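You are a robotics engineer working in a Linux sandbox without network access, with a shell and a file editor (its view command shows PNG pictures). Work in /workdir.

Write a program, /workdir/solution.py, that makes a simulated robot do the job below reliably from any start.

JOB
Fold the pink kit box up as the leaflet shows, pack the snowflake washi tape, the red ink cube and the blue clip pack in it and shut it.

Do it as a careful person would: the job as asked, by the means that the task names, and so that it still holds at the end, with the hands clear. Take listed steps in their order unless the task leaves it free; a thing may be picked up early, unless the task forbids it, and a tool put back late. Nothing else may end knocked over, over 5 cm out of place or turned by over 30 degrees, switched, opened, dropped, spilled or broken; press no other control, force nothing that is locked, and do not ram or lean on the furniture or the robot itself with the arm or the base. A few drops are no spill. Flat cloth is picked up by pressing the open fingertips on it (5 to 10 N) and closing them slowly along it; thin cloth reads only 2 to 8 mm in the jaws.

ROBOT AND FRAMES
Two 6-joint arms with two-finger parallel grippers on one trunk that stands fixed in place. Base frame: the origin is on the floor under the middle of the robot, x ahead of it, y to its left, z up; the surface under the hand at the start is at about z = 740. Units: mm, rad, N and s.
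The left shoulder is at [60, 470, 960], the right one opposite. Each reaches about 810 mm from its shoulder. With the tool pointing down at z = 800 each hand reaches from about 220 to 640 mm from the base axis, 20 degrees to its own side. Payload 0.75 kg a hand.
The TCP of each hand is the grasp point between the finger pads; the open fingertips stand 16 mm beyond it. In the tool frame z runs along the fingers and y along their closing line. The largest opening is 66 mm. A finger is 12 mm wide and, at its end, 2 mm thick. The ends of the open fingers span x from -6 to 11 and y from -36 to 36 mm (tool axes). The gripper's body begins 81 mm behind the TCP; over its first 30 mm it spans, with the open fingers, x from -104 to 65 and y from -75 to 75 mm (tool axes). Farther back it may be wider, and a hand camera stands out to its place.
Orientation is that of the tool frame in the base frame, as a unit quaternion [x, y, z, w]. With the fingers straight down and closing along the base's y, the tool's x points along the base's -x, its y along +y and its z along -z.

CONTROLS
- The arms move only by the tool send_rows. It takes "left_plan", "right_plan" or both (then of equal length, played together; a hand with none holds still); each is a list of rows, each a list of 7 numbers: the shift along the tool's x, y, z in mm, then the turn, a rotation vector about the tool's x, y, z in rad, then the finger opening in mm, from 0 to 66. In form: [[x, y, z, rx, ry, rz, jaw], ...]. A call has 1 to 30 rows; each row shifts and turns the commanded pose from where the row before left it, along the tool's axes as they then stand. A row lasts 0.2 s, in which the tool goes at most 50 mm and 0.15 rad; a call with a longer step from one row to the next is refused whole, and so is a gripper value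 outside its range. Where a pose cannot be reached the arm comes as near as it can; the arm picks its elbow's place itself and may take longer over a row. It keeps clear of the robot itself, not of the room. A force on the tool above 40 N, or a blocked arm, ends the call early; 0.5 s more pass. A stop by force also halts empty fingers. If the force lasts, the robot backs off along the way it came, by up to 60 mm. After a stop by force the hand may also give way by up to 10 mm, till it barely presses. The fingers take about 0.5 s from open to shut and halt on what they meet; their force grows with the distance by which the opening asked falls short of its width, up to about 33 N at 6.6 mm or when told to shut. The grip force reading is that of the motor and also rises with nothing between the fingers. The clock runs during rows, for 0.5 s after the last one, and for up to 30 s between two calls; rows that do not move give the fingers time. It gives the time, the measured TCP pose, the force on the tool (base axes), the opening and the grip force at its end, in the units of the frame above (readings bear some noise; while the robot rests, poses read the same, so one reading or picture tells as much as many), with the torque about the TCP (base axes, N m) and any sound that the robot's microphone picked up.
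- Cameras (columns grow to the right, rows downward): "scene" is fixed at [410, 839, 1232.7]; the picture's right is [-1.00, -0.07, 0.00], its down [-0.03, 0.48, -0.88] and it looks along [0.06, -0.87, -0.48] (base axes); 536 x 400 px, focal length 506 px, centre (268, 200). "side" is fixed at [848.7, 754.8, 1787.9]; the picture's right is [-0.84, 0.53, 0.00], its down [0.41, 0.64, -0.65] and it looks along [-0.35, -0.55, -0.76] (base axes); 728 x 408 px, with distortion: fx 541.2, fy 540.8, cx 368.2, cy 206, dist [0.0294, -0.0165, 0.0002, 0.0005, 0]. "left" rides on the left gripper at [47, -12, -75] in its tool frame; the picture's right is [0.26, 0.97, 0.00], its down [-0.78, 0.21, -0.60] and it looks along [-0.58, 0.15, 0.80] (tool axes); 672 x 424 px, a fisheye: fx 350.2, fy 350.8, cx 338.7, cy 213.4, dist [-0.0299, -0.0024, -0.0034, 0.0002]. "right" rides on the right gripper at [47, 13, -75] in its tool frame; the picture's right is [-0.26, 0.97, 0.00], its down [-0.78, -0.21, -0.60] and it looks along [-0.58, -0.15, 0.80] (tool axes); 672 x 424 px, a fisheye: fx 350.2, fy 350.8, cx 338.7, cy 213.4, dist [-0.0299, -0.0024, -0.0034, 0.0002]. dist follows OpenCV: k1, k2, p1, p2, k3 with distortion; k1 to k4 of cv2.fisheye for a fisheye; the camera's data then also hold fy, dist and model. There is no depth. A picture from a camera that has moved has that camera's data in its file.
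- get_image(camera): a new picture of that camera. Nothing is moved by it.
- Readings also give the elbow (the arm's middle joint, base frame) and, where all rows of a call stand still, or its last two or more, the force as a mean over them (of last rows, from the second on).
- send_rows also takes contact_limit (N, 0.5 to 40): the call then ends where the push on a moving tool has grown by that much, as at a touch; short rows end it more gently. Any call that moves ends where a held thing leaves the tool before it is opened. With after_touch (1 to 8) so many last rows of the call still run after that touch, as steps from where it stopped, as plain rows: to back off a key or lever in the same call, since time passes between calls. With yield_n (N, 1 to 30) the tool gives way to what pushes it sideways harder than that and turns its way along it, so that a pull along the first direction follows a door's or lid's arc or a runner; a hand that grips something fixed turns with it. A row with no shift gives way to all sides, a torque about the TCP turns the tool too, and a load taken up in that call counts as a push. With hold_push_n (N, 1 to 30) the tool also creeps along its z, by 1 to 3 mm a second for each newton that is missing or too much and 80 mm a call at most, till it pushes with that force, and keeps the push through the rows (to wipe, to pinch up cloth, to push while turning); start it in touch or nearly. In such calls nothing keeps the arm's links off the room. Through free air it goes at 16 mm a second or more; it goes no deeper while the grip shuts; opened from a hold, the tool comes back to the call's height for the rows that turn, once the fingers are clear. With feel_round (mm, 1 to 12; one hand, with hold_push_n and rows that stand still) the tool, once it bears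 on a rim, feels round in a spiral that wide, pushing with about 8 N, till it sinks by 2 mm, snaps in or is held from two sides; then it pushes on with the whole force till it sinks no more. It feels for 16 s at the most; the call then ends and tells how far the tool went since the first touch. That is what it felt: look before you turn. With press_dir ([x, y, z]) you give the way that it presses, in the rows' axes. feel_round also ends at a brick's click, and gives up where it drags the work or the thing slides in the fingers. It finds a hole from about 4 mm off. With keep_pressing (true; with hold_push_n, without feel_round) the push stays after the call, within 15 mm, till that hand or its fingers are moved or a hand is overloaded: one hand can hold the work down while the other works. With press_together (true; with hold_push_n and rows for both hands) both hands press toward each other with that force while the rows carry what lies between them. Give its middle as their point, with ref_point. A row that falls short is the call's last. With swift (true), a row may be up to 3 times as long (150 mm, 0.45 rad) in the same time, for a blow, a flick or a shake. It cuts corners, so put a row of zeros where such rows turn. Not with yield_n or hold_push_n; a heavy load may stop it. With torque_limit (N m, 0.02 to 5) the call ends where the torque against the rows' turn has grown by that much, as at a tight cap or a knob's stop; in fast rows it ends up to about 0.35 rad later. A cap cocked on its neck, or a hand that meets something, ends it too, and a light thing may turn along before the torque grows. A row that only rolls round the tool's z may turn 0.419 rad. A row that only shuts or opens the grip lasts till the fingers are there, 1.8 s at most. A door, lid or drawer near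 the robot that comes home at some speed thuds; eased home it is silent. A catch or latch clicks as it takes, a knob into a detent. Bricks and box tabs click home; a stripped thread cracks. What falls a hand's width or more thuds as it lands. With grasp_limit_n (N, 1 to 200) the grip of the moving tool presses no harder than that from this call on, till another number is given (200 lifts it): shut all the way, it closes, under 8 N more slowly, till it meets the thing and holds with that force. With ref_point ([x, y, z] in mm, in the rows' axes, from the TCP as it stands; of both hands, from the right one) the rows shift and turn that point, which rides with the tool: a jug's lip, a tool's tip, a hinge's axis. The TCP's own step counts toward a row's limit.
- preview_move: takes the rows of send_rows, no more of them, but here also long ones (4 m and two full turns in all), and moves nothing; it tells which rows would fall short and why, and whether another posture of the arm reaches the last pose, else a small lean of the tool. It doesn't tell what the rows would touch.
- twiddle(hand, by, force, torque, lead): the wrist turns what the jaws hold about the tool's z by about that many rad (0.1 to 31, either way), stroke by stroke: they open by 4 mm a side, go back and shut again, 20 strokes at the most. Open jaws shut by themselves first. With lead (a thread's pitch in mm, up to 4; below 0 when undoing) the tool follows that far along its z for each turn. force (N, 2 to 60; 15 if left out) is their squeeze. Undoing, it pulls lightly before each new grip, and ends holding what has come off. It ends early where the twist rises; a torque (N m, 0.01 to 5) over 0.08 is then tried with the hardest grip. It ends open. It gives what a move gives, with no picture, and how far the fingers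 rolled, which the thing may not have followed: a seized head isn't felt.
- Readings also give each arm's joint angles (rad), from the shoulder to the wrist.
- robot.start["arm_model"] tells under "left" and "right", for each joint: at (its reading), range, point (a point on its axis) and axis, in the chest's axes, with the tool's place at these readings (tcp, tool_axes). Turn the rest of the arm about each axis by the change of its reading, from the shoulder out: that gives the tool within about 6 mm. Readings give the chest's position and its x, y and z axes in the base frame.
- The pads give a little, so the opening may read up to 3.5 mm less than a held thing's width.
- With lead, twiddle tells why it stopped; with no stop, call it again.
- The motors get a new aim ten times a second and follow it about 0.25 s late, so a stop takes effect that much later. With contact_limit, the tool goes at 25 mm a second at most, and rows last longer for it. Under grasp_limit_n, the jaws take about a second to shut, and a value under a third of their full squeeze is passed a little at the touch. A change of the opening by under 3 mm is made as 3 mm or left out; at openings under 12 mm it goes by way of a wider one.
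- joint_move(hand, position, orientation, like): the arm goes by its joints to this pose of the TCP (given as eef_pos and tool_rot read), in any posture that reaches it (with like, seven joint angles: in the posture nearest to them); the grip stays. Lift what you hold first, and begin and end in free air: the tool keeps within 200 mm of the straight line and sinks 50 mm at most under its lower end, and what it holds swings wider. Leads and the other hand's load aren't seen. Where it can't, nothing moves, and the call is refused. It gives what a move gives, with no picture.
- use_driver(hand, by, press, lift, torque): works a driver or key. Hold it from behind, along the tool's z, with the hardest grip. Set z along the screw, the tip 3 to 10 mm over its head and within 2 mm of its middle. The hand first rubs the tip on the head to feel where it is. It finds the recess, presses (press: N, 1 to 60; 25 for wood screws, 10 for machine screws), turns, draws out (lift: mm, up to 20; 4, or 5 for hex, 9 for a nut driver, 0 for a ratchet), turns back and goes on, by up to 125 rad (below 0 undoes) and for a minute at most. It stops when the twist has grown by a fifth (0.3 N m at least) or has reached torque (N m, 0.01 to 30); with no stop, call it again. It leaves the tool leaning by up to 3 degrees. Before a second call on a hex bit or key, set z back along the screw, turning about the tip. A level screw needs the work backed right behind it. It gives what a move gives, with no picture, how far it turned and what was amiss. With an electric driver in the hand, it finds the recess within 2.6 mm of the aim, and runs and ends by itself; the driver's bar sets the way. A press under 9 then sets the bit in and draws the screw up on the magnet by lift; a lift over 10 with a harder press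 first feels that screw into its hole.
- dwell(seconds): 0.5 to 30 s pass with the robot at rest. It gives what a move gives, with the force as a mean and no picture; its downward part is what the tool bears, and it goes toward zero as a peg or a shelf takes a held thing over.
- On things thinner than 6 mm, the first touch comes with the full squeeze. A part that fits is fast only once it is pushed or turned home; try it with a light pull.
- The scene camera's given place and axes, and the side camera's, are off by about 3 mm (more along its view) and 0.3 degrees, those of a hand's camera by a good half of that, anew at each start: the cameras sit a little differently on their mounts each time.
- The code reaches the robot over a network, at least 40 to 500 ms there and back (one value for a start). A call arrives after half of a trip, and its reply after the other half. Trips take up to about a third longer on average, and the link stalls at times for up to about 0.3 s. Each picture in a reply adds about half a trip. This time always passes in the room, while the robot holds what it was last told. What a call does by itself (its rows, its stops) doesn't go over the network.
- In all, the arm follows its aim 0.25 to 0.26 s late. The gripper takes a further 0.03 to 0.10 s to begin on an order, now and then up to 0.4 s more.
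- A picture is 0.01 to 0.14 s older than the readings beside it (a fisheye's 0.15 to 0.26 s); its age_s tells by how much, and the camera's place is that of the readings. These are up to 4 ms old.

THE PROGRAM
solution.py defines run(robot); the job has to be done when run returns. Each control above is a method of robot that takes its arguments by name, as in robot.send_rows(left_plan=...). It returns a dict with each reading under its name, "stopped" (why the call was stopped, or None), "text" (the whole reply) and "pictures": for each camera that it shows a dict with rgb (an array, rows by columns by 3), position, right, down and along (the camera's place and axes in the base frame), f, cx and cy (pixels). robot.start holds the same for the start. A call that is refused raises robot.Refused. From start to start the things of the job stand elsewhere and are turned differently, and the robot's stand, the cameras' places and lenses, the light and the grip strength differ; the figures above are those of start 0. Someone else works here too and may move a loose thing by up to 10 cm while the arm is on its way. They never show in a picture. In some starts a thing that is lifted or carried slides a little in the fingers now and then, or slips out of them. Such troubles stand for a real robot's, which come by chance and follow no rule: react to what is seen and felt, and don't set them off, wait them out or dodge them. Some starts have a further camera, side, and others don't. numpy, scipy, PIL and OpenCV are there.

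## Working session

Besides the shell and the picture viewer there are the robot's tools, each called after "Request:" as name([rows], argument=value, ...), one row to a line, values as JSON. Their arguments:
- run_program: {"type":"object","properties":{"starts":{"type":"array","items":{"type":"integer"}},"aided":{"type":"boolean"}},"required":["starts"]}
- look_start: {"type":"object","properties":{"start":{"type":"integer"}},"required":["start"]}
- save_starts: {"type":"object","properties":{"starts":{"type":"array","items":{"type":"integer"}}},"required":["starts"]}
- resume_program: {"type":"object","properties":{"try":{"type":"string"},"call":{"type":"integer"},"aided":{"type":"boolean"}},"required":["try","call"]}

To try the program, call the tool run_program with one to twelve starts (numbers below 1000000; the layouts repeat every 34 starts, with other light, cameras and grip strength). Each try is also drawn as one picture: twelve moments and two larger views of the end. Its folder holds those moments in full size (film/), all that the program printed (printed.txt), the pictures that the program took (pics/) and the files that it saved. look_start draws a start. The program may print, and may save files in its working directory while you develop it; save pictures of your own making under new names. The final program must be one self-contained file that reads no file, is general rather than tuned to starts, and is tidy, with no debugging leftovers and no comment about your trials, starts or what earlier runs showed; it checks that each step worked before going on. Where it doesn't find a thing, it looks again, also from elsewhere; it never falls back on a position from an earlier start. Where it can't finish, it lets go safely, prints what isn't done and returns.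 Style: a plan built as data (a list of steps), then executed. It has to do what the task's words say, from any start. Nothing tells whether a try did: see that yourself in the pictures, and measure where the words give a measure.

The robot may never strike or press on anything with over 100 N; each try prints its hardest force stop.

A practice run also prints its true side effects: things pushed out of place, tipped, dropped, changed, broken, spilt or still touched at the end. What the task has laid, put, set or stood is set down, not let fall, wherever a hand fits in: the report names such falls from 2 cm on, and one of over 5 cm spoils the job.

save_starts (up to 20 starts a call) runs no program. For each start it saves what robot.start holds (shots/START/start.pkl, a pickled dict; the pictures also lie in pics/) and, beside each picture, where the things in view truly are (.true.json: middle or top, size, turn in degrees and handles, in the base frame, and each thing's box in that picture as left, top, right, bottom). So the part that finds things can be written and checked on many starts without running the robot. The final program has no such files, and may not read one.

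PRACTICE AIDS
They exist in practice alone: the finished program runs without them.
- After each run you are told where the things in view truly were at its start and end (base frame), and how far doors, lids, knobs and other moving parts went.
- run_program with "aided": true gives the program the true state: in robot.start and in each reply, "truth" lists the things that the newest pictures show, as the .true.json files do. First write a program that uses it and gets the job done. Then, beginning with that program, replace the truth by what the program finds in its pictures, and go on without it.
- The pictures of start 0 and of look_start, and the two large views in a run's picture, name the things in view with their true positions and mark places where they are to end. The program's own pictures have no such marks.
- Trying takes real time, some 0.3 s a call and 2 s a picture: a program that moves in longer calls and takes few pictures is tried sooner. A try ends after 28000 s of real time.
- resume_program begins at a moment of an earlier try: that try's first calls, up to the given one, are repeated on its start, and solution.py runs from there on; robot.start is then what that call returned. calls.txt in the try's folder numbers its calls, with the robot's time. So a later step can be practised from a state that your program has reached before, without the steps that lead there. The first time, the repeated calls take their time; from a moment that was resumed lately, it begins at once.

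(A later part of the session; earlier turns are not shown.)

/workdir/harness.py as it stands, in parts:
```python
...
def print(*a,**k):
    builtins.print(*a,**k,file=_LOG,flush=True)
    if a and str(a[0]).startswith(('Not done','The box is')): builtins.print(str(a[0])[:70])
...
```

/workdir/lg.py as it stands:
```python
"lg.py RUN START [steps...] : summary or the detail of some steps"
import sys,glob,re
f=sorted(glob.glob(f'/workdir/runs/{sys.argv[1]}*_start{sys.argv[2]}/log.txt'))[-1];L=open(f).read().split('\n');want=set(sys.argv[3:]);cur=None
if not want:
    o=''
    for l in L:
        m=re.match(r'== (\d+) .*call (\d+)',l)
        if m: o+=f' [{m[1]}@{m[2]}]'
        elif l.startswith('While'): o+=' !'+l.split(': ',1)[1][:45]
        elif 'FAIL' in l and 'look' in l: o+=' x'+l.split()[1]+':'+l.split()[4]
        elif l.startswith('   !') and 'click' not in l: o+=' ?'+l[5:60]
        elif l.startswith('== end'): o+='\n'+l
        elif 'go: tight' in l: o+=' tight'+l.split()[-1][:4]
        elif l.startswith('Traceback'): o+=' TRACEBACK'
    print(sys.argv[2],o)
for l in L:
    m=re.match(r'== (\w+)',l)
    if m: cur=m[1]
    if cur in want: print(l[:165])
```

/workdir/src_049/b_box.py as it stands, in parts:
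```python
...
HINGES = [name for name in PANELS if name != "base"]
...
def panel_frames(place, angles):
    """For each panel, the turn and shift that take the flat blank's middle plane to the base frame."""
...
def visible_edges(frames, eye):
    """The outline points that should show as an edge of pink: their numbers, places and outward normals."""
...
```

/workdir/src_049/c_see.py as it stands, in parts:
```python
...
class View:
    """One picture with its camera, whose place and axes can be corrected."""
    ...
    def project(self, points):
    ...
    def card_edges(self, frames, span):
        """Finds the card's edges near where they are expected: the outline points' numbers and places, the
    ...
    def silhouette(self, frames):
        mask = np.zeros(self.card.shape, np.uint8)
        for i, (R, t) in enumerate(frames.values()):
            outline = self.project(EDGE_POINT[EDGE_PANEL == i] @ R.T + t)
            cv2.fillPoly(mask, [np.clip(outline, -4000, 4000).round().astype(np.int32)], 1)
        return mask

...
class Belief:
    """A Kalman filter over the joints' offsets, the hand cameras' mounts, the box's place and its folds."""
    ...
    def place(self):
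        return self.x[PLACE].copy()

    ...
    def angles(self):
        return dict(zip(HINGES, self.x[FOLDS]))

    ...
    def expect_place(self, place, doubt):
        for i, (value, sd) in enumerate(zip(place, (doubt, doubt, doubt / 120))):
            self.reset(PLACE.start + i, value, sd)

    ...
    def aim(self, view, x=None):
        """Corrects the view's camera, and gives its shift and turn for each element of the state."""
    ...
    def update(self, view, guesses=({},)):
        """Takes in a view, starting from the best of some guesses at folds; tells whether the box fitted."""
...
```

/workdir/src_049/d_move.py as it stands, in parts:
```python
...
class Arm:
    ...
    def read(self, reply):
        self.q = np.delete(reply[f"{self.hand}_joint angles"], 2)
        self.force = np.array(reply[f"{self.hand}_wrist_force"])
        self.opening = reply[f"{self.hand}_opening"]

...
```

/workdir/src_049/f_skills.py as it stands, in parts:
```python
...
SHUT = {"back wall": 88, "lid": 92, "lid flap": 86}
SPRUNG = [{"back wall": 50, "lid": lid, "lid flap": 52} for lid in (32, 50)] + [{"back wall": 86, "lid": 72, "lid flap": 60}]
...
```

```bash
cd /workdir; for s in 0 1 2 3 10 13; do python lg.py 049 $s; done; python lg.py 049 10 24
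```

```text
0  [0@0] [1@21] [2@35] [3@76] [4@94] [5@121] [6@140] [7@168] [8@184] [9@200] [10@216] [11@232] [12@243] [13@261] [14@278] [15@297] [16@315] [17@334] [18@352] [19@381] [20@402] [21@421] [22@445] [23@461] [24@477] tight-10. x518:52/219 x518:61/266 x520:20/171 x522:21/167 x525:25/192 x527:29/100 !the box is not to be seen x536:128/289 x536:92/235 x538:125/265 [25@540] [26@540]
== end: call 553 t 1379 real 1582 fw=89 wt=92 iw=88 lfe=90 ls=90 rfe=90 rs=90 bw=88 lbe=89 rbe=89 llw=90 lid=95 flap=84 rlw=90
1  [0@0] [1@21] [2@35] [3@85] [4@103] [5@130] [6@149] [7@177] [8@193] [9@209] [10@225] [11@241] [12@252] [13@270] [14@287] ?297 stopped in row 7 (right hand): the held thing left  ?300 stopped in row 7 (right hand): the held thing left  [15@308] [16@326] [17@346] [18@372] [19@401] [20@422] [21@441] [22@465] [23@481] [24@497] tight-10. x538:50/233 x538:48/297 x540:20/173 x542:39/169 x545:25/185 x547:20/174 !the box is not to be seen x556:106/306 x556:134/243 x558:108/210 !there is no room to take the tray x565:157/285 x565:116/196 [25@567] [26@567]
== end: call 580 t 1278 real 1532 rs=90 rfe=90 fw=89 wt=93 rbe=89 iw=86 bw=88 ls=90 lfe=90 lbe=89 rlw=90 llw=88 lid=96 flap=84
2  [0@0] [1@21] [2@35] [3@85] [4@103] [5@139] [6@158] [7@196] [8@212] [9@228] [10@244] [11@260] [12@271] [13@289] [14@306] [15@325] [16@343] [17@363] [18@382] [19@411] [20@432] [21@450] x468:57/118 !the box is not where it was [22@503] [23@519] [24@535] tight-10. x576:0/0 x576:0/0 x578:0/222 x580:0/218 tight-111 x583:0/0 tight-116 x585:0/0 tight-104 !the box is not to be seen [25@593] [26@599]
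== end: call 619 t 1574 real 1770 fw=89 wt=90 iw=89 lfe=90 rfe=90 ls=90 rs=90 bw=87 lbe=89 rbe=89 llw=89 lid=94 flap=86 rlw=91
3  [0@0] [1@21] [2@35] [3@66] [4@84] [5@111] [6@130] [7@167] [8@183] [9@199] [10@215] [11@231] [12@242] [13@260] [14@277] ?288 stopped in row 5 (right hand): the held thing left  ?290 stopped in row 7 (right hand): the held thing left  [15@298] [16@316] [17@335] [18@353] [19@382] [20@402] [21@421] [22@445] [23@461] [24@477] !the flap does not go into the box x522:55/132 x522:169/305 x526:6/39 x528:58/155 !the box is not where it was x534:60/104 x534:172/392 tight-10. x576:68/123 x576:148/357 [25@578] [26@578]
== end: call 591 t 1413 real 1680 ls=90 lfe=90 lbe=89 fw=89 wt=93 bw=88 iw=86 llw=90 rs=90 lid=96 flap=84 rlw=90 rbe=89 rfe=90
10  [0@0] x6:58/154 [1@21] [2@50] x56:27/243 x58:21/126 x61:28/197 x71:116/227 x79:68/251 x88:125/292 x106:113/275 [3@122] [4@140] x147:101/288 [5@176] [6@195] x203:72/203 [7@233] [8@249] [9@265] [10@281] [11@297] [12@308] [13@326] [14@343] ?353 stopped in row 7 (right hand): the held thing left  ?356 stopped in row 7 (right hand): the held thing left  [15@364] [16@382] [17@402] [18@421] [19@450] [20@471] [21@490] [22@514] [23@530] [24@546] tight-10. x587:0/0 x587:0/10 x589:0/126 x591:0/39 tight-113 x594:0/0 tight-116 x596:0/5 tight-107 !the box is not to be seen x605:0/0 x605:0/0 ?606 right hand out of reach, approached as far as the a x607:0/79 ?608 right hand out of reach, approached as far as the a x609:0/65 ?610 right hand out of reach, approached as far as the a tight-112 ?611 right hand out of reach, approached as far as the a x612:0/0 tight-107 x615:0/0 tight-107 !the box is not to be seen x621:0/0 x621:0/36 ?622 right hand out of reach, approached as far as the a x623:0/89 ?624 right hand out of reach, approached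 as far as the a x625:0/87 tight-112 x628:0/15 tight-116 x630:0/16 tight-107 !the box is not to be seen x639:0/0 x639:0/0 ?640 right hand out of reach, approached as far as the a x641:0/32 ?642 right hand out of reach, approached as far as the a x643:0/40 tight-113 x646:0/16 tight-108 ?648 left hand out of reach, approached as far as the ar x649:0/35 !the box is not to be seen x655:0/114 x655:0/0 x657:0/175 x659:0/237 tight-113 ?661 right hand out of reach, approached as far as the a x662:0/0 tight-108 ?664 right hand out of reach, approached as far as the a x665:0/0 tight-108 !the box is not to be seen
== end: call 670 t 1513 real 1732 rfe=90 rbe=89 rs=90 fw=89 wt=94 iw=85 rlw=90 bw=88 lfe=90 ls=90 lbe=89 llw=88 lid=96 flap=84
13  [0@0] [1@21] [2@35] [3@102] [4@120] [5@147] [6@166] [7@203] [8@219] [9@235] [10@251] [11@267] [12@278] [13@296] [14@313] [15@332] [16@350] [17@370] [18@389] [19@418] [20@439] [21@458] [22@482] [23@498] [24@514] tight-10. [25@556] tight-15. [26@562]
== end: call 575 t 1350 real 1595 lid=95 bw=87 rlw=90 llw=90 rbe=89 flap=85 lbe=89 rs=90 ls=90 fw=89 rfe=90 wt=87 iw=93 lfe=90
== 24 shut the lid: call 546 t 1249 real 1483
549 carry_tra:1191 r 352,19,3 iw=88 |@-0,-65,29 e -0,-2,-2 F -1,1,4 o8.6
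550 carry_tra:1193 r 336,64,2 bw=32 |@-15,-19,30 e -1,-2,-2 F -2,-4,0 o8.6
   look 553 right ok 247/266 s2 [ 3.1 -1.2 -0.1] wt=86/91 iw=93/88
   plan 13 left ('back wall', 1, 0)
   look 556 left ok 37/43 s0 [ 2.9 -2.7 -0.2] wt=86/91 iw=93/88
560 press_dow:1051 r 336,64,2 wt=94 iw=85 lid=29 |@-2,-47,51 e -2,-3,-1 F -1,-0,16 o20.4
   look 561 left ok 40/47 s0 [ 2.9 -2.9 -0.3] wt=86/94 iw=93/85
563 swing_lid:1485 l 336,64,2 rbe=88 fw=90 bw=73 lbe=88 lid=45 |@-2,73,65 e -2,-3,1 F -2,3,2 o55.9
564 swing_lid:1485 l 336,64,2 rbe=89 bw=87 lbe=89 lid=52 |@-2,52,56 e -2,-1,-1 F -2,3,4 o56.1
565 swing_lid:1485 l 336,64,2 bw=90 lid=58 |@-1,47,55 e -1,0,-2 F -0,2,-0 o55.6
568 tuck_flap:1508 l 336,61,2 fw=89 lid=64 |@-1,44,53 e -1,-2,-0 F -1,1,-0 o55.9
570 tuck_flap:1511 r 336,63,2 bw=89 lid=67 flap=112 |@0,-51,71 e 0,-3,-2 F -3,-6,2 o0.0
571 tuck_flap:1514 l 336,63,2 bw=85 lid=76 flap=111 |@0,45,51 e 0,0,-0 F -3,7,4 o55.9
572 tuck_flap:1514 l 337,65,2 lid=81 flap=95 |@0,45,47 e 0,1,-2 F -2,4,3 o56.1
573 tuck_flap:1514 l 337,65,2 bw=86 lid=84 flap=92 |@1,44,46 e 1,1,-0 F -2,5,4 o55.9
574 tuck_flap:1516 r 337,64,2  |@1,-87,98 e 1,-2,-1 F 2,1,-2 o0.0
575 tuck_flap:1517 l 337,64,2 lid=89 flap=90 |@1,43,41 e 1,-0,-0 F -2,2,3 o55.9
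576 shut_lid:1531 l 337,64,2 lid=92 flap=87 |@1,42,38 e 1,-1,0 F -1,3,3 o55.9
577 shut_lid:1533 r 337,64,2  |@-1,-33,60 e -1,-1,-0 F -3,-2,2 o19.9
578 shut_lid:1534 r 337,64,2 bw=88 lid=96 flap=84 |@-3,-34,50 e -3,-2,-5 F -1,-2,2 o19.9
   go: tight -10.761511995293006
   look 587 scene FAIL 0/0 s0 [-265.  -603.    24.7] wt=86/94 iw=93/85 bw=50/88 lid=50/96 flap=52/84
   look 587 side FAIL 0/10 s0 [-265.  -603.    24.7] wt=86/94 iw=93/85 bw=50/88 lid=50/96 flap=52/84
   re-anchor [-45.4  21.2   3.4   4.2  -8.5 -41.1]
   look 589 right FAIL 0/126 s0 [-265.  -603.    24.7] wt=86/94 iw=93/85 bw=50/88 lid=50/96 flap=52/84
   look 591 right FAIL 0/39 s0 [-265.  -603.    24.7] wt=86/94 iw=93/85 bw=50/88 lid=50/96 flap=52/84
   go: tight -113.08467326174768
   re-anchor [ -2.5  17.4 -46.3  -1.4  33.5 -13.7]
   look 594 left FAIL 0/0 s0 [-265.  -603.    24.7] wt=86/94 iw=93/85 bw=50/88 lid=50/96 flap=52/84
   go: tight -116.37999741904316
   look 596 left FAIL 0/5 s0 [-265.  -603.    24.7] wt=86/94 iw=93/85 bw=50/88 lid=50/96 flap=52/84
   go: tight -107.76721174319808
   re-anchor [ -7.3 -22.3  43.6   8.6 -23.7  -3.6]
While trying to shut the lid: the box is not to be seen
   look 605 scene FAIL 0/0 s0 [-249.  -563.    14.7] wt=86/94 iw=93/85 bw=50/88 lid=50/96 flap=52/84
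   look 605 side FAIL 0/0 s0 [-249.  -563.    14.7] wt=86/94 iw=93/85 bw=50/88 lid=50/96 flap=52/84
   ! 606 right hand out of reach, approached as far as the arm can: row 12 (row 12: the arm would meet the robot's body; short by 9.0 mm and 0.017 rad)
   re-anchor [-378.  -122.4  118.2    3.2    6.4 -513.8]
   look 607 right FAIL 0/79 s0 [-249.  -563.    14.7] wt=86/94 iw=93/85 bw=50/88 lid=50/96 flap=52/84
   ! 608 right hand out of reach, approached as far as the arm can: row 1 (row 1: the arm would meet the robot's body; short by 38.0 mm and 0.122 rad)
   re-anchor [ 279.1 -371.2  -35.2    3.2  409.5  150.4]
   look 609 right FAIL 0/65 s0 [-249.  -563.    14.7] wt=86/94 iw=93/85 bw=50/88 lid=50/96 flap=52/84
   ! 610 right hand out of reach, approached as far as the arm can: row 1 (row 1: the arm would meet the robot's body; short by 30.0 mm and 0.017 rad)
   re-anchor [1695.2  584.3 -548.7    3.2  -40.5 2362.8]
   go: tight -112.93488568273503
   ! 611 right hand out of reach, approached as far as the arm can: row 1 (row 1: the arm would meet the robot's body; short by 41.0 mm and 0.087 rad)
   re-anchor [ 1267.3  1472.1 -1807.3    -1.4   332.8  1268. ]
   look 612 left FAIL 0/0 s0 [-249.  -563.    14.7] wt=86/94 iw=93/85 bw=50/88 lid=50/96 flap=52/84
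   go: tight -107.76721420683864
   re-anchor [ -21.1   96.4 -196.3   -3.4  103.4  -23.3]
   look 615 left FAIL 0/0 s0 [-249.  -563.    14.7] wt=86/94 iw=93/85 bw=50/88 lid=50/96 flap=52/84
   go: tight -107.76721174319769
While trying to shut the lid: the box is not to be seen
   re-anchor [1758.2  572.  -536.4   -3.8  -63.5 2424.8]
   look 621 scene FAIL 0/0 s0 [-217.  -535.   -10.3] wt=86/94 iw=93/85 bw=50/88 lid=50/96 flap=52/84
   look 621 side FAIL 0/36 s0 [-217.  -535.   -10.3] wt=86/94 iw=93/85 bw=50/88 lid=50/96 flap=52/84
   ! 622 right hand out of reach, approached as far as the arm can: row 9 (row 9: the arm would meet the robot's body; short by 10.0 mm and 0.035 rad)
   re-anchor [-447.5 -233.5  198.2   -0.8   35.4 -675.2]
   look 623 right FAIL 0/89 s0 [-217.  -535.   -10.3] wt=86/94 iw=93/85 bw=50/88 lid=50/96 flap=52/84
   ! 624 right hand out of reach, approached as far as the arm can: row 1 (row 1: the arm would meet the robot's body; short by 21.0 mm and 0.105 rad)
   re-anchor [ 910.9 -116.3 -112.9   -2.8  228.3  685.2]
   look 625 right FAIL 0/87 s0 [-217.  -535.   -10.3] wt=86/94 iw=93/85 bw=50/88 lid=50/96 flap=52/84
   go: tight -112.93488568273408
   look 628 left FAIL 0/15 s0 [-217.  -535.   -10.3] wt=86/94 iw=93/85 bw=50/88 lid=50/96 flap=52/84
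   go: tight -116.38
   look 630 left FAIL 0/16 s0 [-217.  -535.   -10.3] wt=86/94 iw=93/85 bw=50/88 lid=50/96 flap=52/84
   go: tight -107.35708155001996
While trying to shut the lid: the box is not to be seen
   look 639 scene FAIL 0/0 s0 [-277.  -531.    -0.3] wt=86/94 iw=93/85 bw=50/88 lid=50/96 flap=52/84
   look 639 side FAIL 0/0 s0 [-277.  -531.    -0.3] wt=86/94 iw=93/85 bw=50/88 lid=50/96 flap=52/84
   ! 640 right hand out of reach, approached as far as the arm can: row 14 (row 14: the arm would meet the robot's body; short by 5.0 mm and 0.0 rad)
   re-anchor [321.7 105.9  83.7  24.6  -8.3 314.2]
   look 641 right FAIL 0/32 s0 [-277.  -531.    -0.3] wt=86/94 iw=93/85 bw=50/88 lid=50/96 flap=52/84
   ! 642 right hand out of reach, approached as far as the arm can: row 1 (row 1: the arm would meet the robot's body; short by 33.0 mm and 0.087 rad)
   re-anchor [-445.4 -526.9  -63.4  -68.8  432.4 -409.7]
   look 643 right FAIL 0/40 s0 [-277.  -531.    -0.3] wt=86/94 iw=93/85 bw=50/88 lid=50/96 flap=52/84
   go: tight -113.084673261746
   look 646 left FAIL 0/16 s0 [-277.  -531.    -0.3] wt=86/94 iw=93/85 bw=50/88 lid=50/96 flap=52/84
   go: tight -108.14168315436643
   ! 648 left hand out of reach, approached as far as the arm can: row 19 (row 19: the arm would meet the robot's body; short by 4.0 mm and 0.0 rad)
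   look 649 left FAIL 0/35 s0 [-277.  -531.    -0.3] wt=86/94 iw=93/85 bw=50/88 lid=50/96 flap=52/84
   re-anchor [  8.7 -17.3  42.6 -13.4 -25.7   6.4]
While trying to shut the lid: the box is not to be seen
   look 655 scene FAIL 0/114 s0 [-277.   689.    34.7] wt=86/94 iw=93/85 bw=50/88 lid=50/96 flap=52/84
   look 655 side FAIL 0/0 s0 [-277.   689.    34.7] wt=86/94 iw=93/85 bw=50/88 lid=50/96 flap=52/84
   look 657 left FAIL 0/175 s0 [-277.   689.    34.7] wt=86/94 iw=93/85 bw=50/88 lid=50/96 flap=52/84
   look 659 left FAIL 0/237 s0 [-277.   689.    34.7] wt=86/94 iw=93/85 bw=50/88 lid=50/96 flap=52/84
   go: tight -113.08467326174768
   ! 661 right hand out of reach, approached as far as the arm can: row 23 (row 23: the arm would meet the robot's body; short by 20.0 mm and 0.0 rad)
   re-anchor [  62.7  202.1 -357.5   13.2  156.5   46.3]
   look 662 right FAIL 0/0 s0 [-277.   689.    34.7] wt=86/94 iw=93/85 bw=50/88 lid=50/96 flap=52/84
   go: tight -108.14168315436723
   ! 664 right hand out of reach, approached as far as the arm can: row 17 (row 17: the arm would meet the robot's body; short by 20.0 mm and 0.0 rad)
   re-anchor [  36.4   70.4 -113.5    1.2   38.3   30. ]
   look 665 right FAIL 0/0 s0 [-277.   689.    34.7] wt=86/94 iw=93/85 bw=50/88 lid=50/96 flap=52/84
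   go: tight -108.14168315436643
While trying to shut the lid: the box is not to be seen
666 -> FAILED 337,63,2 
Not done: shut the lid; push the box out of the board's way; slide the board back
```

View /workdir/runs/049_start3/film.png

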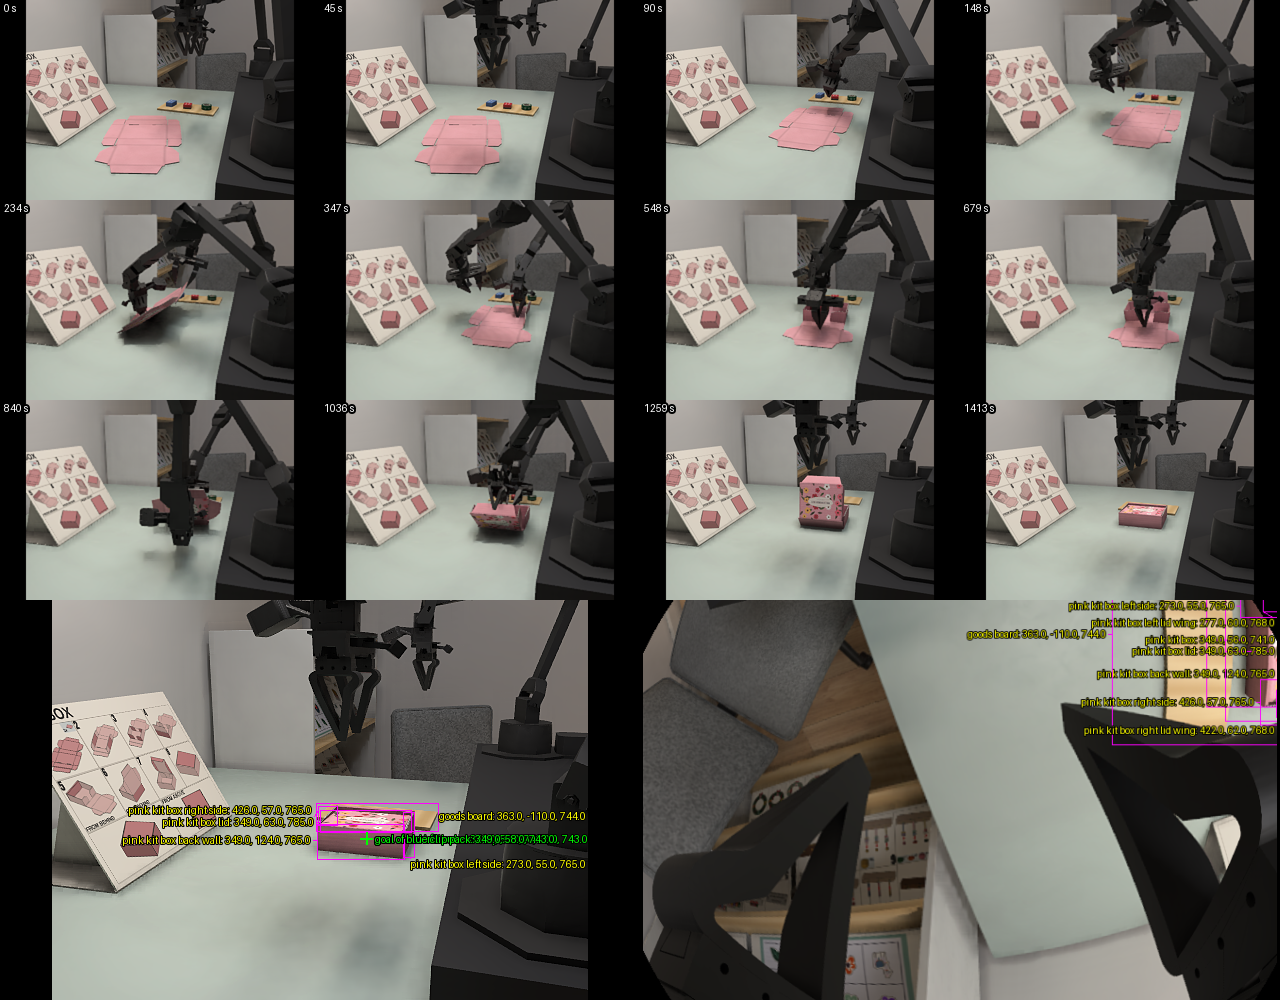

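```bash
cd /workdir; cat ov.py; ls runs/049_start10/ | head -80 | tr '\n' ' '; ls runs/049_start10/pics | wc -l; python lg.py 049 3 24 | head -120
```

```text
import sys,glob,cv2,numpy as np
run=sorted(glob.glob(f'/workdir/runs/{sys.argv[1]}*'))[-1];ims=[]
for n in sys.argv[2:]:
    for f in sorted(glob.glob(f'{run}/ov_{int(n):04d}_*.jpg'))[:1]:
        im=cv2.resize(cv2.imread(f),(672,424));cv2.putText(im,n,(5,18),0,0.6,(0,255,255),2);ims.append(im)
ims+=[ims[0]*0]*(len(ims)%2)
im=np.vstack([np.hstack(ims[i:i+2]) for i in range(0,len(ims),2)]);k=1 if len(ims)<=4 else 0.8
cv2.imwrite('/workdir/v/a.png',cv2.resize(im,None,fx=k,fy=k,interpolation=cv2.INTER_AREA))
calls.txt ck_0.pkl ck_1.pkl ck_10.pkl ck_11.pkl ck_12.pkl ck_13.pkl ck_14.pkl ck_15.pkl ck_16.pkl ck_17.pkl ck_18.pkl ck_19.pkl ck_2.pkl ck_20.pkl ck_21.pkl ck_22.pkl ck_23.pkl ck_24.pkl ck_3.pkl ck_4.pkl ck_5.pkl ck_6.pkl ck_7.pkl ck_8.pkl ck_9.pkl film film.png log.txt look_0006_scene.pkl look_0056_scene.pkl look_0058_right.pkl look_0061_scene.pkl look_0071_scene.pkl look_0079_scene.pkl look_0088_scene.pkl look_0106_scene.pkl look_0147_scene.pkl look_0156_scene.pkl look_0203_scene.pkl look_0406_left.pkl look_0411_left.pkl look_0561_left.pkl look_0587_scene.pkl look_0587_side.pkl look_0589_right.pkl look_0591_right.pkl look_0594_left.pkl look_0596_left.pkl look_0605_scene.pkl look_0605_side.pkl look_0607_right.pkl look_0609_right.pkl look_0612_left.pkl look_0615_left.pkl look_0621_scene.pkl look_0621_side.pkl look_0623_right.pkl look_0625_right.pkl look_0628_left.pkl look_0630_left.pkl look_0639_scene.pkl look_0639_side.pkl look_0641_right.pkl look_0643_right.pkl look_0646_left.pkl look_0649_left.pkl look_0655_scene.pkl look_0655_side.pkl look_0657_left.pkl look_0659_left.pkl look_0662_right.pkl look_0665_right.pkl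 ov_0006_scene.jpg ov_0006_side.jpg ov_0008_left.jpg ov_0010_left.jpg ov_0012_left.jpg ov_0014_left.jpg ov_0017_right.jpg 294
== 24 shut the lid: call 477 t 1161 real 1373
480 carry_tra:1191 r 358,10,2 bw=33 |@0,-67,30 e 0,-4,-2 F -1,-2,6 o8.7
481 carry_tra:1193 r 337,57,1  |@-20,-18,30 e -2,-3,-2 F -3,-5,1 o8.7
   look 484 right ok 220/242 s1 [-0.2  3.2  0.5] iw=93/89
   plan 13 left ('back wall', 1, 0)
   look 487 left ok 36/40 s1 [-0.2  0.7  0.4] iw=93/89
   look 491 left ok 36/40 s0 [0.1 0.2 0.4] iw=93/89
493 swing_lid:1485 l 337,57,1 lbe=88 bw=74 lid=48 rbe=88 |@0,73,61 e 0,-2,-3 F -3,2,3 o55.9
494 swing_lid:1485 l 337,57,1 lbe=89 bw=88 lid=52 rbe=89 |@0,54,55 e 0,0,-2 F -2,3,3 o55.9
495 swing_lid:1485 l 337,57,1 bw=90 lid=61 |@2,49,53 e 2,2,-4 F -0,2,0 o55.8
498 tuck_flap:1508 l 338,52,1 lid=64 flap=54 |@3,45,52 e 3,-0,-1 F -0,1,2 o55.9
500 tuck_flap:1511 r 338,57,1 bw=85 lid=74 flap=98 |@2,-49,73 e 2,-1,0 F -2,-6,2 o0.0
501 tuck_flap:1514 l 340,60,1 bw=86 lid=76 flap=90 |@5,48,51 e 5,3,-0 F -6,11,11 o55.8
502 tuck_flap:1514 l 340,60,1 bw=90 lid=71 flap=95 |@6,45,52 e 6,1,3 F -5,10,15 o55.9
503 tuck_flap:1514 l 341,59,1  |@7,44,53 e 7,1,6 F -6,10,17 o55.9
504 tuck_flap:1516 r 341,58,1 flap=94 |@0,-88,98 e 0,-2,-0 F 2,0,-3 o0.0
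505 tuck_flap:1517 l 344,54,1 flap=93 |@9,39,53 e 9,-4,11 F -6,8,18 o56.3
506 tuck_flap:1508 l 341,54,1 bw=87 lid=72 flap=58 |@4,45,51 e 4,-0,-3 F 1,-2,0 o55.9
508 tuck_flap:1511 r 342,61,0 bw=85 lid=77 flap=87 |@2,-46,75 e 2,-2,2 F -3,-8,4 o0.0
509 tuck_flap:1514 l 342,62,0 bw=88 lid=74 flap=90 |@5,49,50 e 5,4,-1 F -5,10,13 o55.8
510 tuck_flap:1514 l 342,62,0 bw=91 lid=71 flap=94 |@6,46,52 e 6,2,3 F -6,11,14 o55.8
511 tuck_flap:1514 l 344,60,0  |@8,46,52 e 8,3,6 F -6,11,17 o55.8
512 tuck_flap:1516 r 345,59,0 flap=92 |@-1,-84,98 e -1,-1,-1 F 3,1,-2 o0.0
513 tuck_flap:1517 l 347,55,0 flap=91 |@11,41,53 e 11,-2,11 F -5,9,19 o56.3
514 leave_lid:1494 l 343,55,1 bw=51 lid=43 flap=58 |@2,185,107 e 2,-1,-0 F 1,-1,-2 o55.8
While trying to shut the lid: the flap does not go into the box
   look 522 scene FAIL 55/132 s1 [-3.  -7.   5.4] wt=86/91 iw=93/88 bw=35/51 lid=26/43
   look 522 side FAIL 169/305 s1 [-3.  -7.   5.4] wt=86/91 iw=93/88 bw=35/51 lid=26/43
   look 524 left ok 193/226 s3 [1.2 0.  0.4] wt=86/91 iw=93/88
   plan 21 left ('back wall', 1, 0)
   look 526 left FAIL 6/39 s1 [1.2 0.  0.4] wt=86/91 iw=93/88 lid=57/43 flap=65/59
   look 528 left FAIL 58/155 s0 [1.2 0.  0.4] wt=86/91 iw=93/88 lid=57/43 flap=65/59
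While trying to shut the lid: the box is not where it was
   look 534 scene FAIL 60/104 s3 [-2.   9.   0.4] wt=86/91 iw=93/88 lid=57/43 flap=65/59
   look 534 side FAIL 172/392 s4 [-2.   9.   0.4] wt=86/91 iw=93/88 lid=57/43 flap=65/59
   look 536 left ok 138/173 s2 [ 0.5 -0.4  0.4] wt=86/91 iw=93/88 flap=54/59
   plan 20 left ('back wall', 1, 0)
   look 538 left ok 30/39 s0 [ 0.3 -1.4  0.4] wt=86/91 iw=93/88 flap=54/59
   look 542 left ok 31/40 s0 [ 0.6 -1.5  0.3] wt=86/93 iw=93/86 flap=54/59
544 swing_lid:1485 l 342,55,1 wt=93 bw=80 iw=86 lid=52 |@0,64,55 e 0,2,-1 F -1,4,1 o55.8
545 swing_lid:1485 l 342,55,1 bw=87 lid=55 |@2,55,53 e 2,1,-3 F -1,2,-2 o55.8
546 swing_lid:1485 l 342,55,1 bw=90 lid=62 |@3,49,53 e 3,2,-4 F -1,2,-0 o55.8
549 tuck_flap:1508 l 342,52,1 lid=69 flap=54 |@3,46,51 e 3,1,-3 F 1,-0,0 o55.9
551 tuck_flap:1511 r 342,54,1 bw=85 lid=75 flap=94 |@2,-50,73 e 2,-2,-0 F -2,-7,2 o0.0
552 tuck_flap:1514 l 344,57,1 lid=77 flap=88 |@6,49,51 e 6,4,-0 F -5,8,10 o55.8
553 tuck_flap:1514 l 344,57,1 bw=90 lid=71 flap=94 |@5,45,52 e 5,1,3 F -6,9,12 o55.8
554 tuck_flap:1514 l 345,56,0  |@7,45,53 e 7,1,6 F -5,9,15 o55.9
555 tuck_flap:1516 r 346,55,0  |@0,-85,95 e 0,0,-4 F 2,2,-2 o0.0
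556 tuck_flap:1517 l 349,51,1 flap=92 |@10,40,53 e 10,-3,11 F -6,8,18 o56.4
557 tuck_flap:1508 l 348,51,1 bw=85 lid=72 flap=59 |@7,47,52 e 7,1,-1 F 3,-3,-1 o55.9
559 tuck_flap:1511 r 348,56,0 lid=74 flap=97 |@2,-47,72 e 2,-3,-1 F -2,-7,3 o0.0
560 tuck_flap:1514 l 349,59,1 llw=90 lid=79 flap=92 rlw=90 |@8,50,48 e 8,5,-2 F -2,6,5 o56.3
561 tuck_flap:1514 l 349,59,1 bw=86 lid=82 |@7,49,47 e 7,5,-2 F -3,5,5 o55.9
562 tuck_flap:1514 l 350,58,1 lid=85 |@7,48,45 e 7,4,-2 F -2,4,4 o55.9
563 tuck_flap:1516 r 349,57,1  |@4,-86,96 e 4,-3,-3 F 2,1,-3 o0.0
564 tuck_flap:1517 l 349,57,1 lid=91 flap=88 |@7,46,40 e 7,3,-2 F -2,2,3 o55.9
565 shut_lid:1531 l 349,57,1 bw=87 lid=94 flap=86 |@7,46,37 e 7,3,-1 F -1,1,4 o56.1
566 shut_lid:1533 r 349,57,1  |@-2,-32,59 e -2,-0,-1 F -1,-1,2 o20.1
567 shut_lid:1534 r 349,57,1 lid=95 flap=84 |@-2,-32,51 e -2,-1,-5 F -2,-3,4 o20.1
   go: tight -10.892994398701113
   look 576 scene FAIL 68/123 s1 [-5.   8.   5.3] wt=86/93 iw=93/86 bw=50/88 lid=50/96 flap=52/84
   look 576 side FAIL 148/357 s1 [-5.   8.   5.3] wt=86/93 iw=93/86 bw=50/88 lid=50/96 flap=52/84
   look 578 left ok 187/223 s6 [3.7 7.5 0.1] wt=86/93 iw=93/86 lid=88/96 flap=67/84
578 -> done 349,56,1 
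```

```bash
cd /workdir; cat > lk.py <<'E'
"lk.py: helpers for saved looks"
import pickle,cv2,glob,numpy as np,sys
src='\n\n'.join(open(f).read() for f in sorted(glob.glob('/workdir/src/*.py')));exec(compile(src,'src','exec'))
np.set_printoptions(precision=1,suppress=True,linewidth=200)
def load(f):
    d=pickle.load(open(f,'rb'));pic=dict(d['pic']);pic['rgb']=cv2.imdecode(pic['rgb'],1)
    B=Belief(d['mounts']);B.x,B.P=d['x'].copy(),d['P'].copy();return View(d['camera'],pic),B,d
def truth(d):
    T=d['T'];b=T['pink kit box'];return np.array([*b['centre'][:2],np.radians(b['yaw'])]),{n:T[n]['now'] if n in T else 0. for n in HINGES}
def overlay(v,frames,span=4):
    im=v.rgb.copy();i,p,_,_=visible_edges(frames,v.eye)
    for u in v.project(p):
        if abs(u).max()<2000: cv2.circle(im,tuple((u*8).astype(int)),7,(0,0,255),-1,cv2.LINE_AA,3)
    i,p,m,g,n=v.card_edges(frames,span)
    for u,mm in zip(v.project(p),m): cv2.circle(im,tuple((u*8).astype(int)),8,(0,200,0) if abs(mm)<1.5 else (255,120,0),-1,cv2.LINE_AA,3)
    return im
def mask(v):
    im=v.rgb//3;im[v.card>0]=(255,255,255);im[(v.hidden>0)]//=np.uint8(2);im[(v.hidden>0),2]=160;return im
def sheet(ims,cols=2,w=672,h=424,k=1):
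    ims=[cv2.resize(i,(w,h)) for i in ims];ims+=[ims[0]*0]*(-len(ims)%cols)
    im=np.vstack([np.hstack(ims[i:i+cols]) for i in range(0,len(ims),cols)]);cv2.imwrite('/workdir/v/a.png',cv2.resize(im,None,fx=k,fy=k,interpolation=cv2.INTER_AREA)[...,::-1])
E
cat > t25.py <<'E'
from lk import *
ims=[]
for f in ['049_start10/look_0587_scene','049_start10/look_0587_side','049_start0/look_0518_scene','049_start0/look_0520_right','049_start2/look_0576_scene','049_start10/look_0056_scene']:
    f=glob.glob('runs/'+f[:-5]+'*'+f[-3:]+'.pkl')[0];v,B,d=load(f);B.aim(v);ims+=[v.rgb,mask(v)]
sheet(ims,4,448,300)
E
python t25.py
```

```text
Traceback (most recent call last):
  File "/workdir/t25.py", line 4, in <module>
    f=glob.glob('runs/'+f[:-5]+'*'+f[-3:]+'.pkl')[0];v,B,d=load(f);B.aim(v);ims+=[v.rgb,mask(v)]
      ~~~~~~~~~~~~~~~~~~~~~~~~~~~~~~~~~~~~~~~~~~~^^^
IndexError: list index out of range
```

View /workdir/v/a.png

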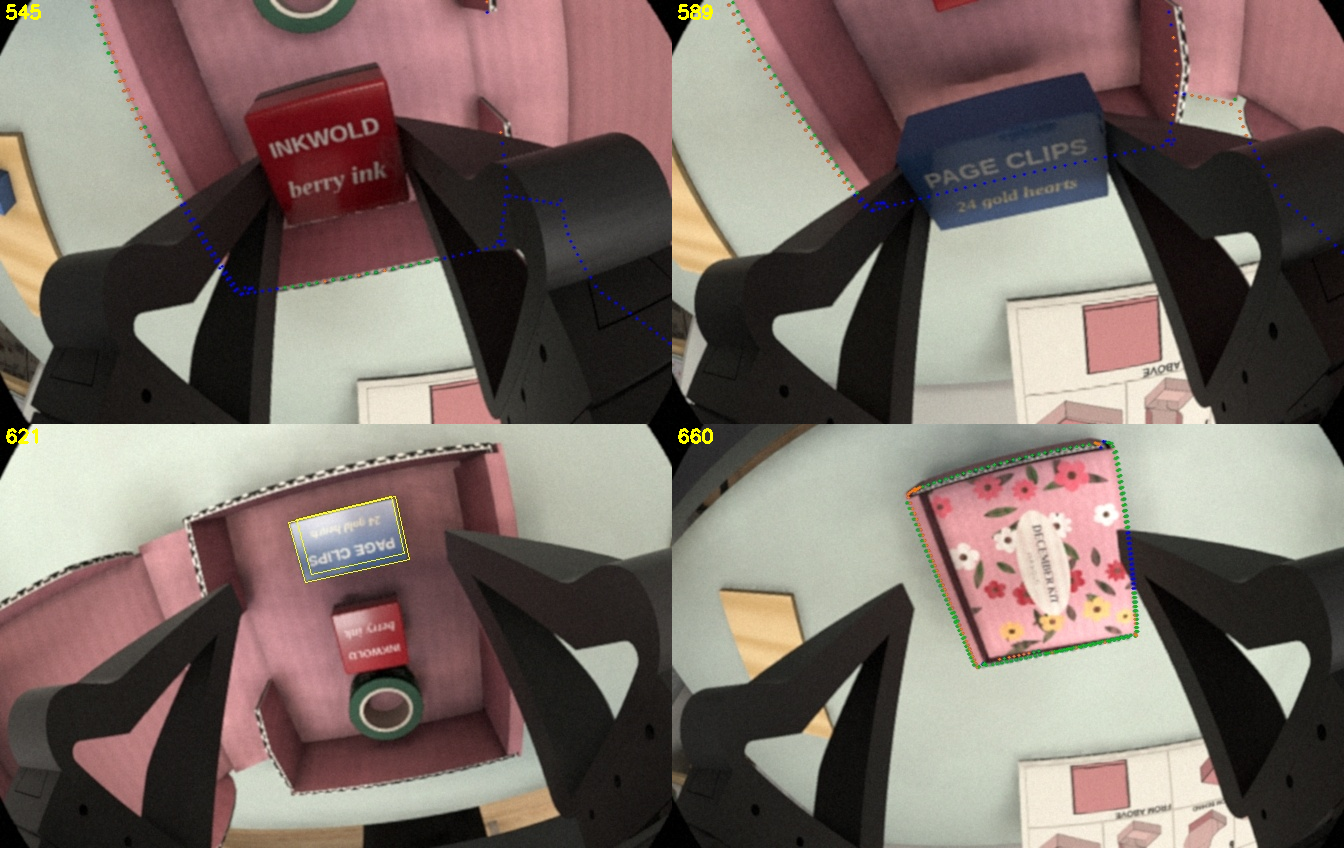

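```bash
cd /workdir; sed -i "s|f=glob.glob.*;v,B,d=load(f)|v,B,d=load('runs/'+f+'.pkl')|" t25.py; ls runs/049_start0/look* runs/049_start2/look* | xargs -n1 basename | tr '\n' ' '; python t25.py
```

```text
look_0332_left.pkl look_0337_left.pkl look_0342_left.pkl look_0455_right.pkl look_0471_right.pkl look_0518_scene.pkl look_0518_side.pkl look_0520_left.pkl look_0522_left.pkl look_0525_right.pkl look_0527_right.pkl look_0536_scene.pkl look_0536_side.pkl look_0538_left.pkl look_0540_left.pkl look_0156_right.pkl look_0361_left.pkl look_0367_left.pkl look_0372_left.pkl look_0468_right.pkl look_0576_scene.pkl look_0576_side.pkl look_0578_left.pkl look_0580_left.pkl look_0583_right.pkl look_0585_right.pkl look_0591_scene.pkl look_0591_side.pkl Traceback (most recent call last):
  File "/workdir/t25.py", line 4, in <module>
    v,B,d=load('runs/'+f+'.pkl');B.aim(v);ims+=[v.rgb,mask(v)]
          ~~~~^^^^^^^^^^^^^^^^^^
  File "/workdir/lk.py", line 6, in load
    d=pickle.load(open(f,'rb'));pic=dict(d['pic']);pic['rgb']=cv2.imdecode(pic['rgb'],1)
                  ~~~~^^^^^^^^
FileNotFoundError: [Errno 2] No such file or directory: 'runs/049_start0/look_0520_right.pkl'
```

```bash
cd /workdir; sed -i "s|0520_right|0538_left|" t25.py; python t25.py
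```

```text
(no output)
```

View /workdir/v/a.png

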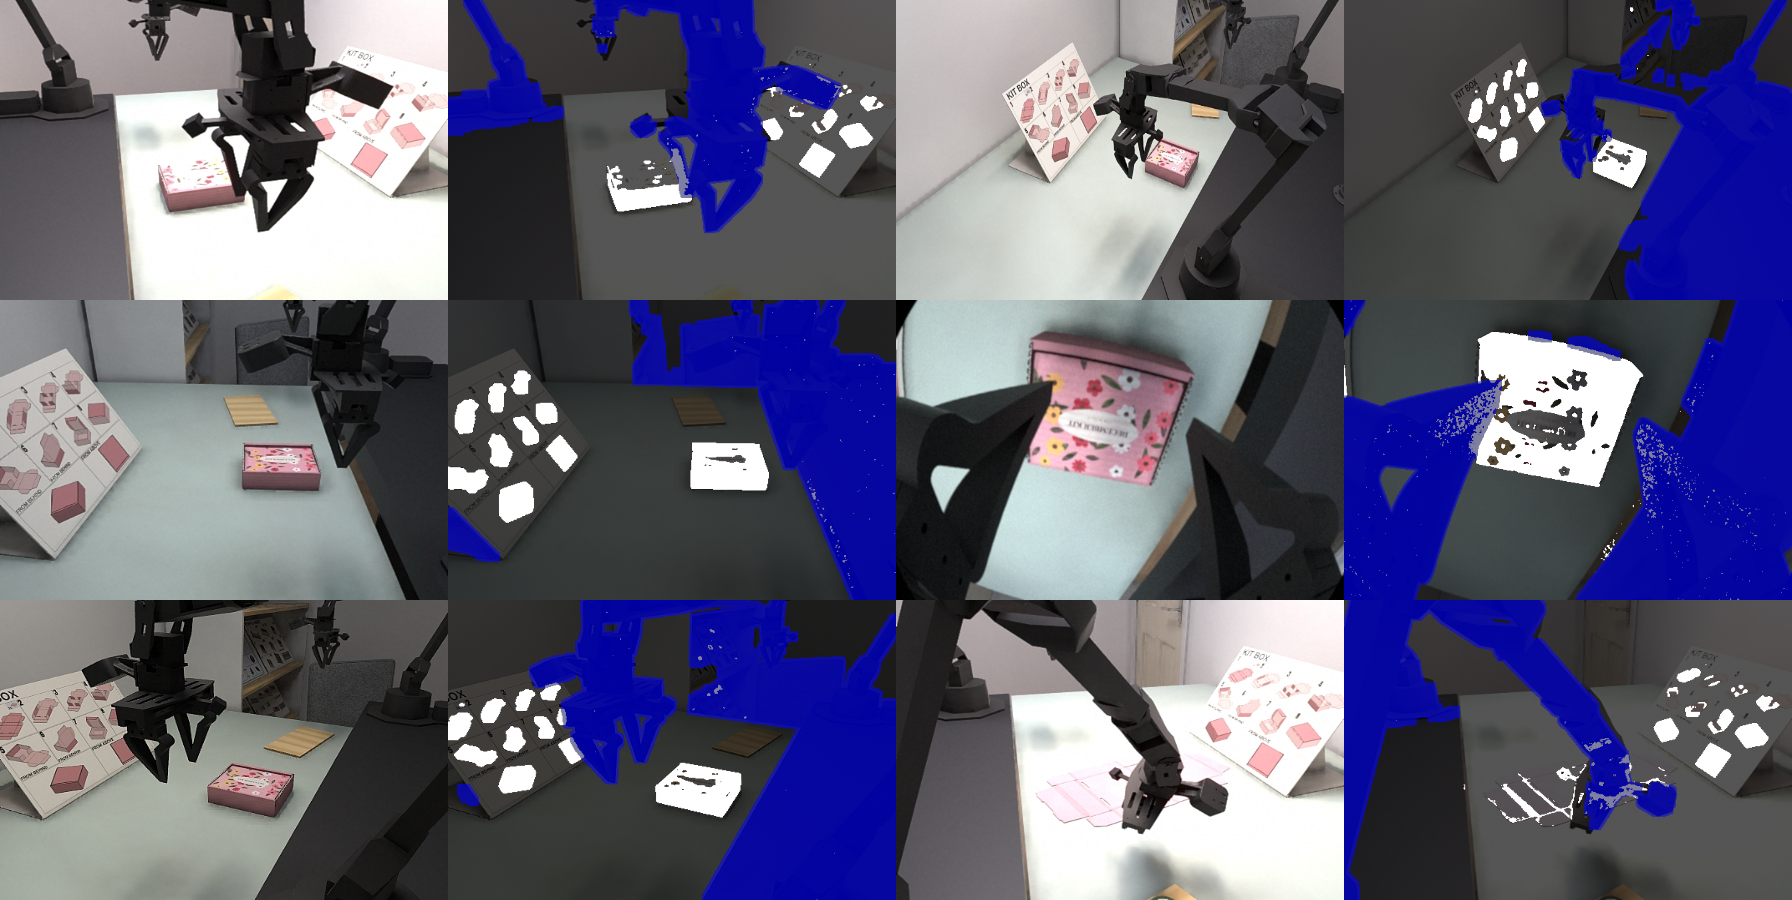

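```bash
cd /workdir; cat > t26.py <<'E'
from lk import *
for f in ['049_start10/look_0587_scene','049_start10/look_0056_scene','049_start10/look_0006_scene','049_start10/look_0058_right','049_start10/look_0147_scene']:
    v,B,d=load('runs/'+f+'.pkl');B.aim(v);pl,an=truth(d);m=v.silhouette(panel_frames(pl,an));i=cv2.erode(m,np.ones((7,7),np.uint8))>0;o=(cv2.dilate(m,np.ones((41,41),np.uint8))>0)&(cv2.dilate(m,np.ones((11,11),np.uint8))==0)
    for nm,k in(('in',i),('out',o)):
        k=k&(v.smooth[...,0]>245);print(f,nm,k.sum(),np.median(v.smooth[k],0) if k.any() else '',np.percentile(v.pink[k],[2,10,50,90,98]) if k.any() else '')
for f in sorted(glob.glob('runs/049_start*/look_05[2-9]*_left.pkl')+glob.glob('runs/049_start*/look_05[2-9]*_right.pkl')):
    v,B,d=load(f);pl,an=truth(d)
    if an['lid']<90: continue
    B.expect_place(pl+[2,-2,0],4);ok=B.update(v,[SHUT]+SPRUNG);print(f[9:],ok,B.quality,B.place[:2]-pl[:2],[round(B.angles[n]) for n in SHUT])
E
python t26.py
```

```text
049_start10/look_0587_scene in 2044 [254.5 253.6 253.4] [-20.6  -1.1   0.6  33.8  63.8]
049_start10/look_0587_scene out 5035 [254.6 254.6 254.5] [-7.7 -1.9 -0.1  0.5  1. ]
049_start10/look_0056_scene in 6216 [254.4 242.5 252.9] [ 1.   4.6 18.8 29.3 37.5]
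049_start10/look_0056_scene out 8972 [254.7 254.7 254.6] [-6.3 -0.9 -0.   0.5  1. ]
049_start10/look_0006_scene in 4577 [254.5 247.2 253.9] [-0.2  0.3 11.2 29.5 36.1]
049_start10/look_0006_scene out 4636 [254.7 254.7 254.6] [-8.1 -1.4 -0.1  0.4  0.9]
049_start10/look_0058_right in 34552 [254.6 202.9 210.1] [49.  51.5 56.7 71.  77.3]
049_start10/look_0058_right out 24 [247.4 208.7 207.8] [26.7 30.9 38.9 48.2 51. ]
049_start10/look_0147_scene in 10036 [254.4 244.7 253.5] [-0.1  1.2 15.2 54.4 75.5]
049_start10/look_0147_scene out 6127 [254.7 254.7 254.6] [-8.7 -2.7 -0.1  0.5  1. ]
start0/look_0520_left.pkl True (168, 199) [-1.   2.1] [85, 94, 86]
start0/look_0522_left.pkl True (152, 190) [-0.5 -0.4] [82, 98, 86]
start0/look_0525_right.pkl True (206, 248) [-0.2  2.6] [85, 94, 65]
start0/look_0527_right.pkl True (206, 248) [-0.5  2.7] [86, 92, 61]
start0/look_0538_left.pkl True (182, 225) [-1.4  1.8] [85, 94, 66]
start0/look_0540_left.pkl True (147, 186) [-0.3 -0.6] [82, 98, 86]
start1/look_0540_left.pkl True (186, 246) [ 2.5 -1.2] [84, 96, 86]
start1/look_0542_left.pkl True (154, 166) [0.6 0.1] [84, 94, 86]
start1/look_0545_right.pkl True (166, 227) [1.4 0.2] [83, 95, 86]
start1/look_0547_right.pkl True (134, 158) [2.9 0. ] [83, 97, 86]
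start1/look_0558_left.pkl True (245, 278) [ 2.  -1.1] [84, 95, 86]
start1/look_0560_left.pkl True (164, 169) [ 1.6 -0.5] [83, 95, 86]
start10/look_0589_right.pkl False (0, 0) [ 2. -2.] [50, 50, 52]
start10/look_0591_right.pkl True (38, 44) [ 3.2 -2. ] [97, 83, 60]
start10/look_0594_left.pkl False (16, 96) [ 2. -2.] [50, 50, 52]
start10/look_0596_left.pkl False (54, 191) [ 2. -2.] [50, 50, 52]
start2/look_0578_left.pkl False (0, 0) [ 2. -2.] [50, 50, 52]
start2/look_0580_left.pkl False (0, 0) [ 2. -2.] [50, 50, 52]
start2/look_0583_right.pkl True (159, 211) [ 4.1 -2.6] [82, 98, 86]
start2/look_0585_right.pkl True (139, 165) [ 1.6 -1.8] [84, 98, 86]
start3/look_0578_left.pkl True (219, 259) [ 3.5 -1.5] [82, 97, 68]
```

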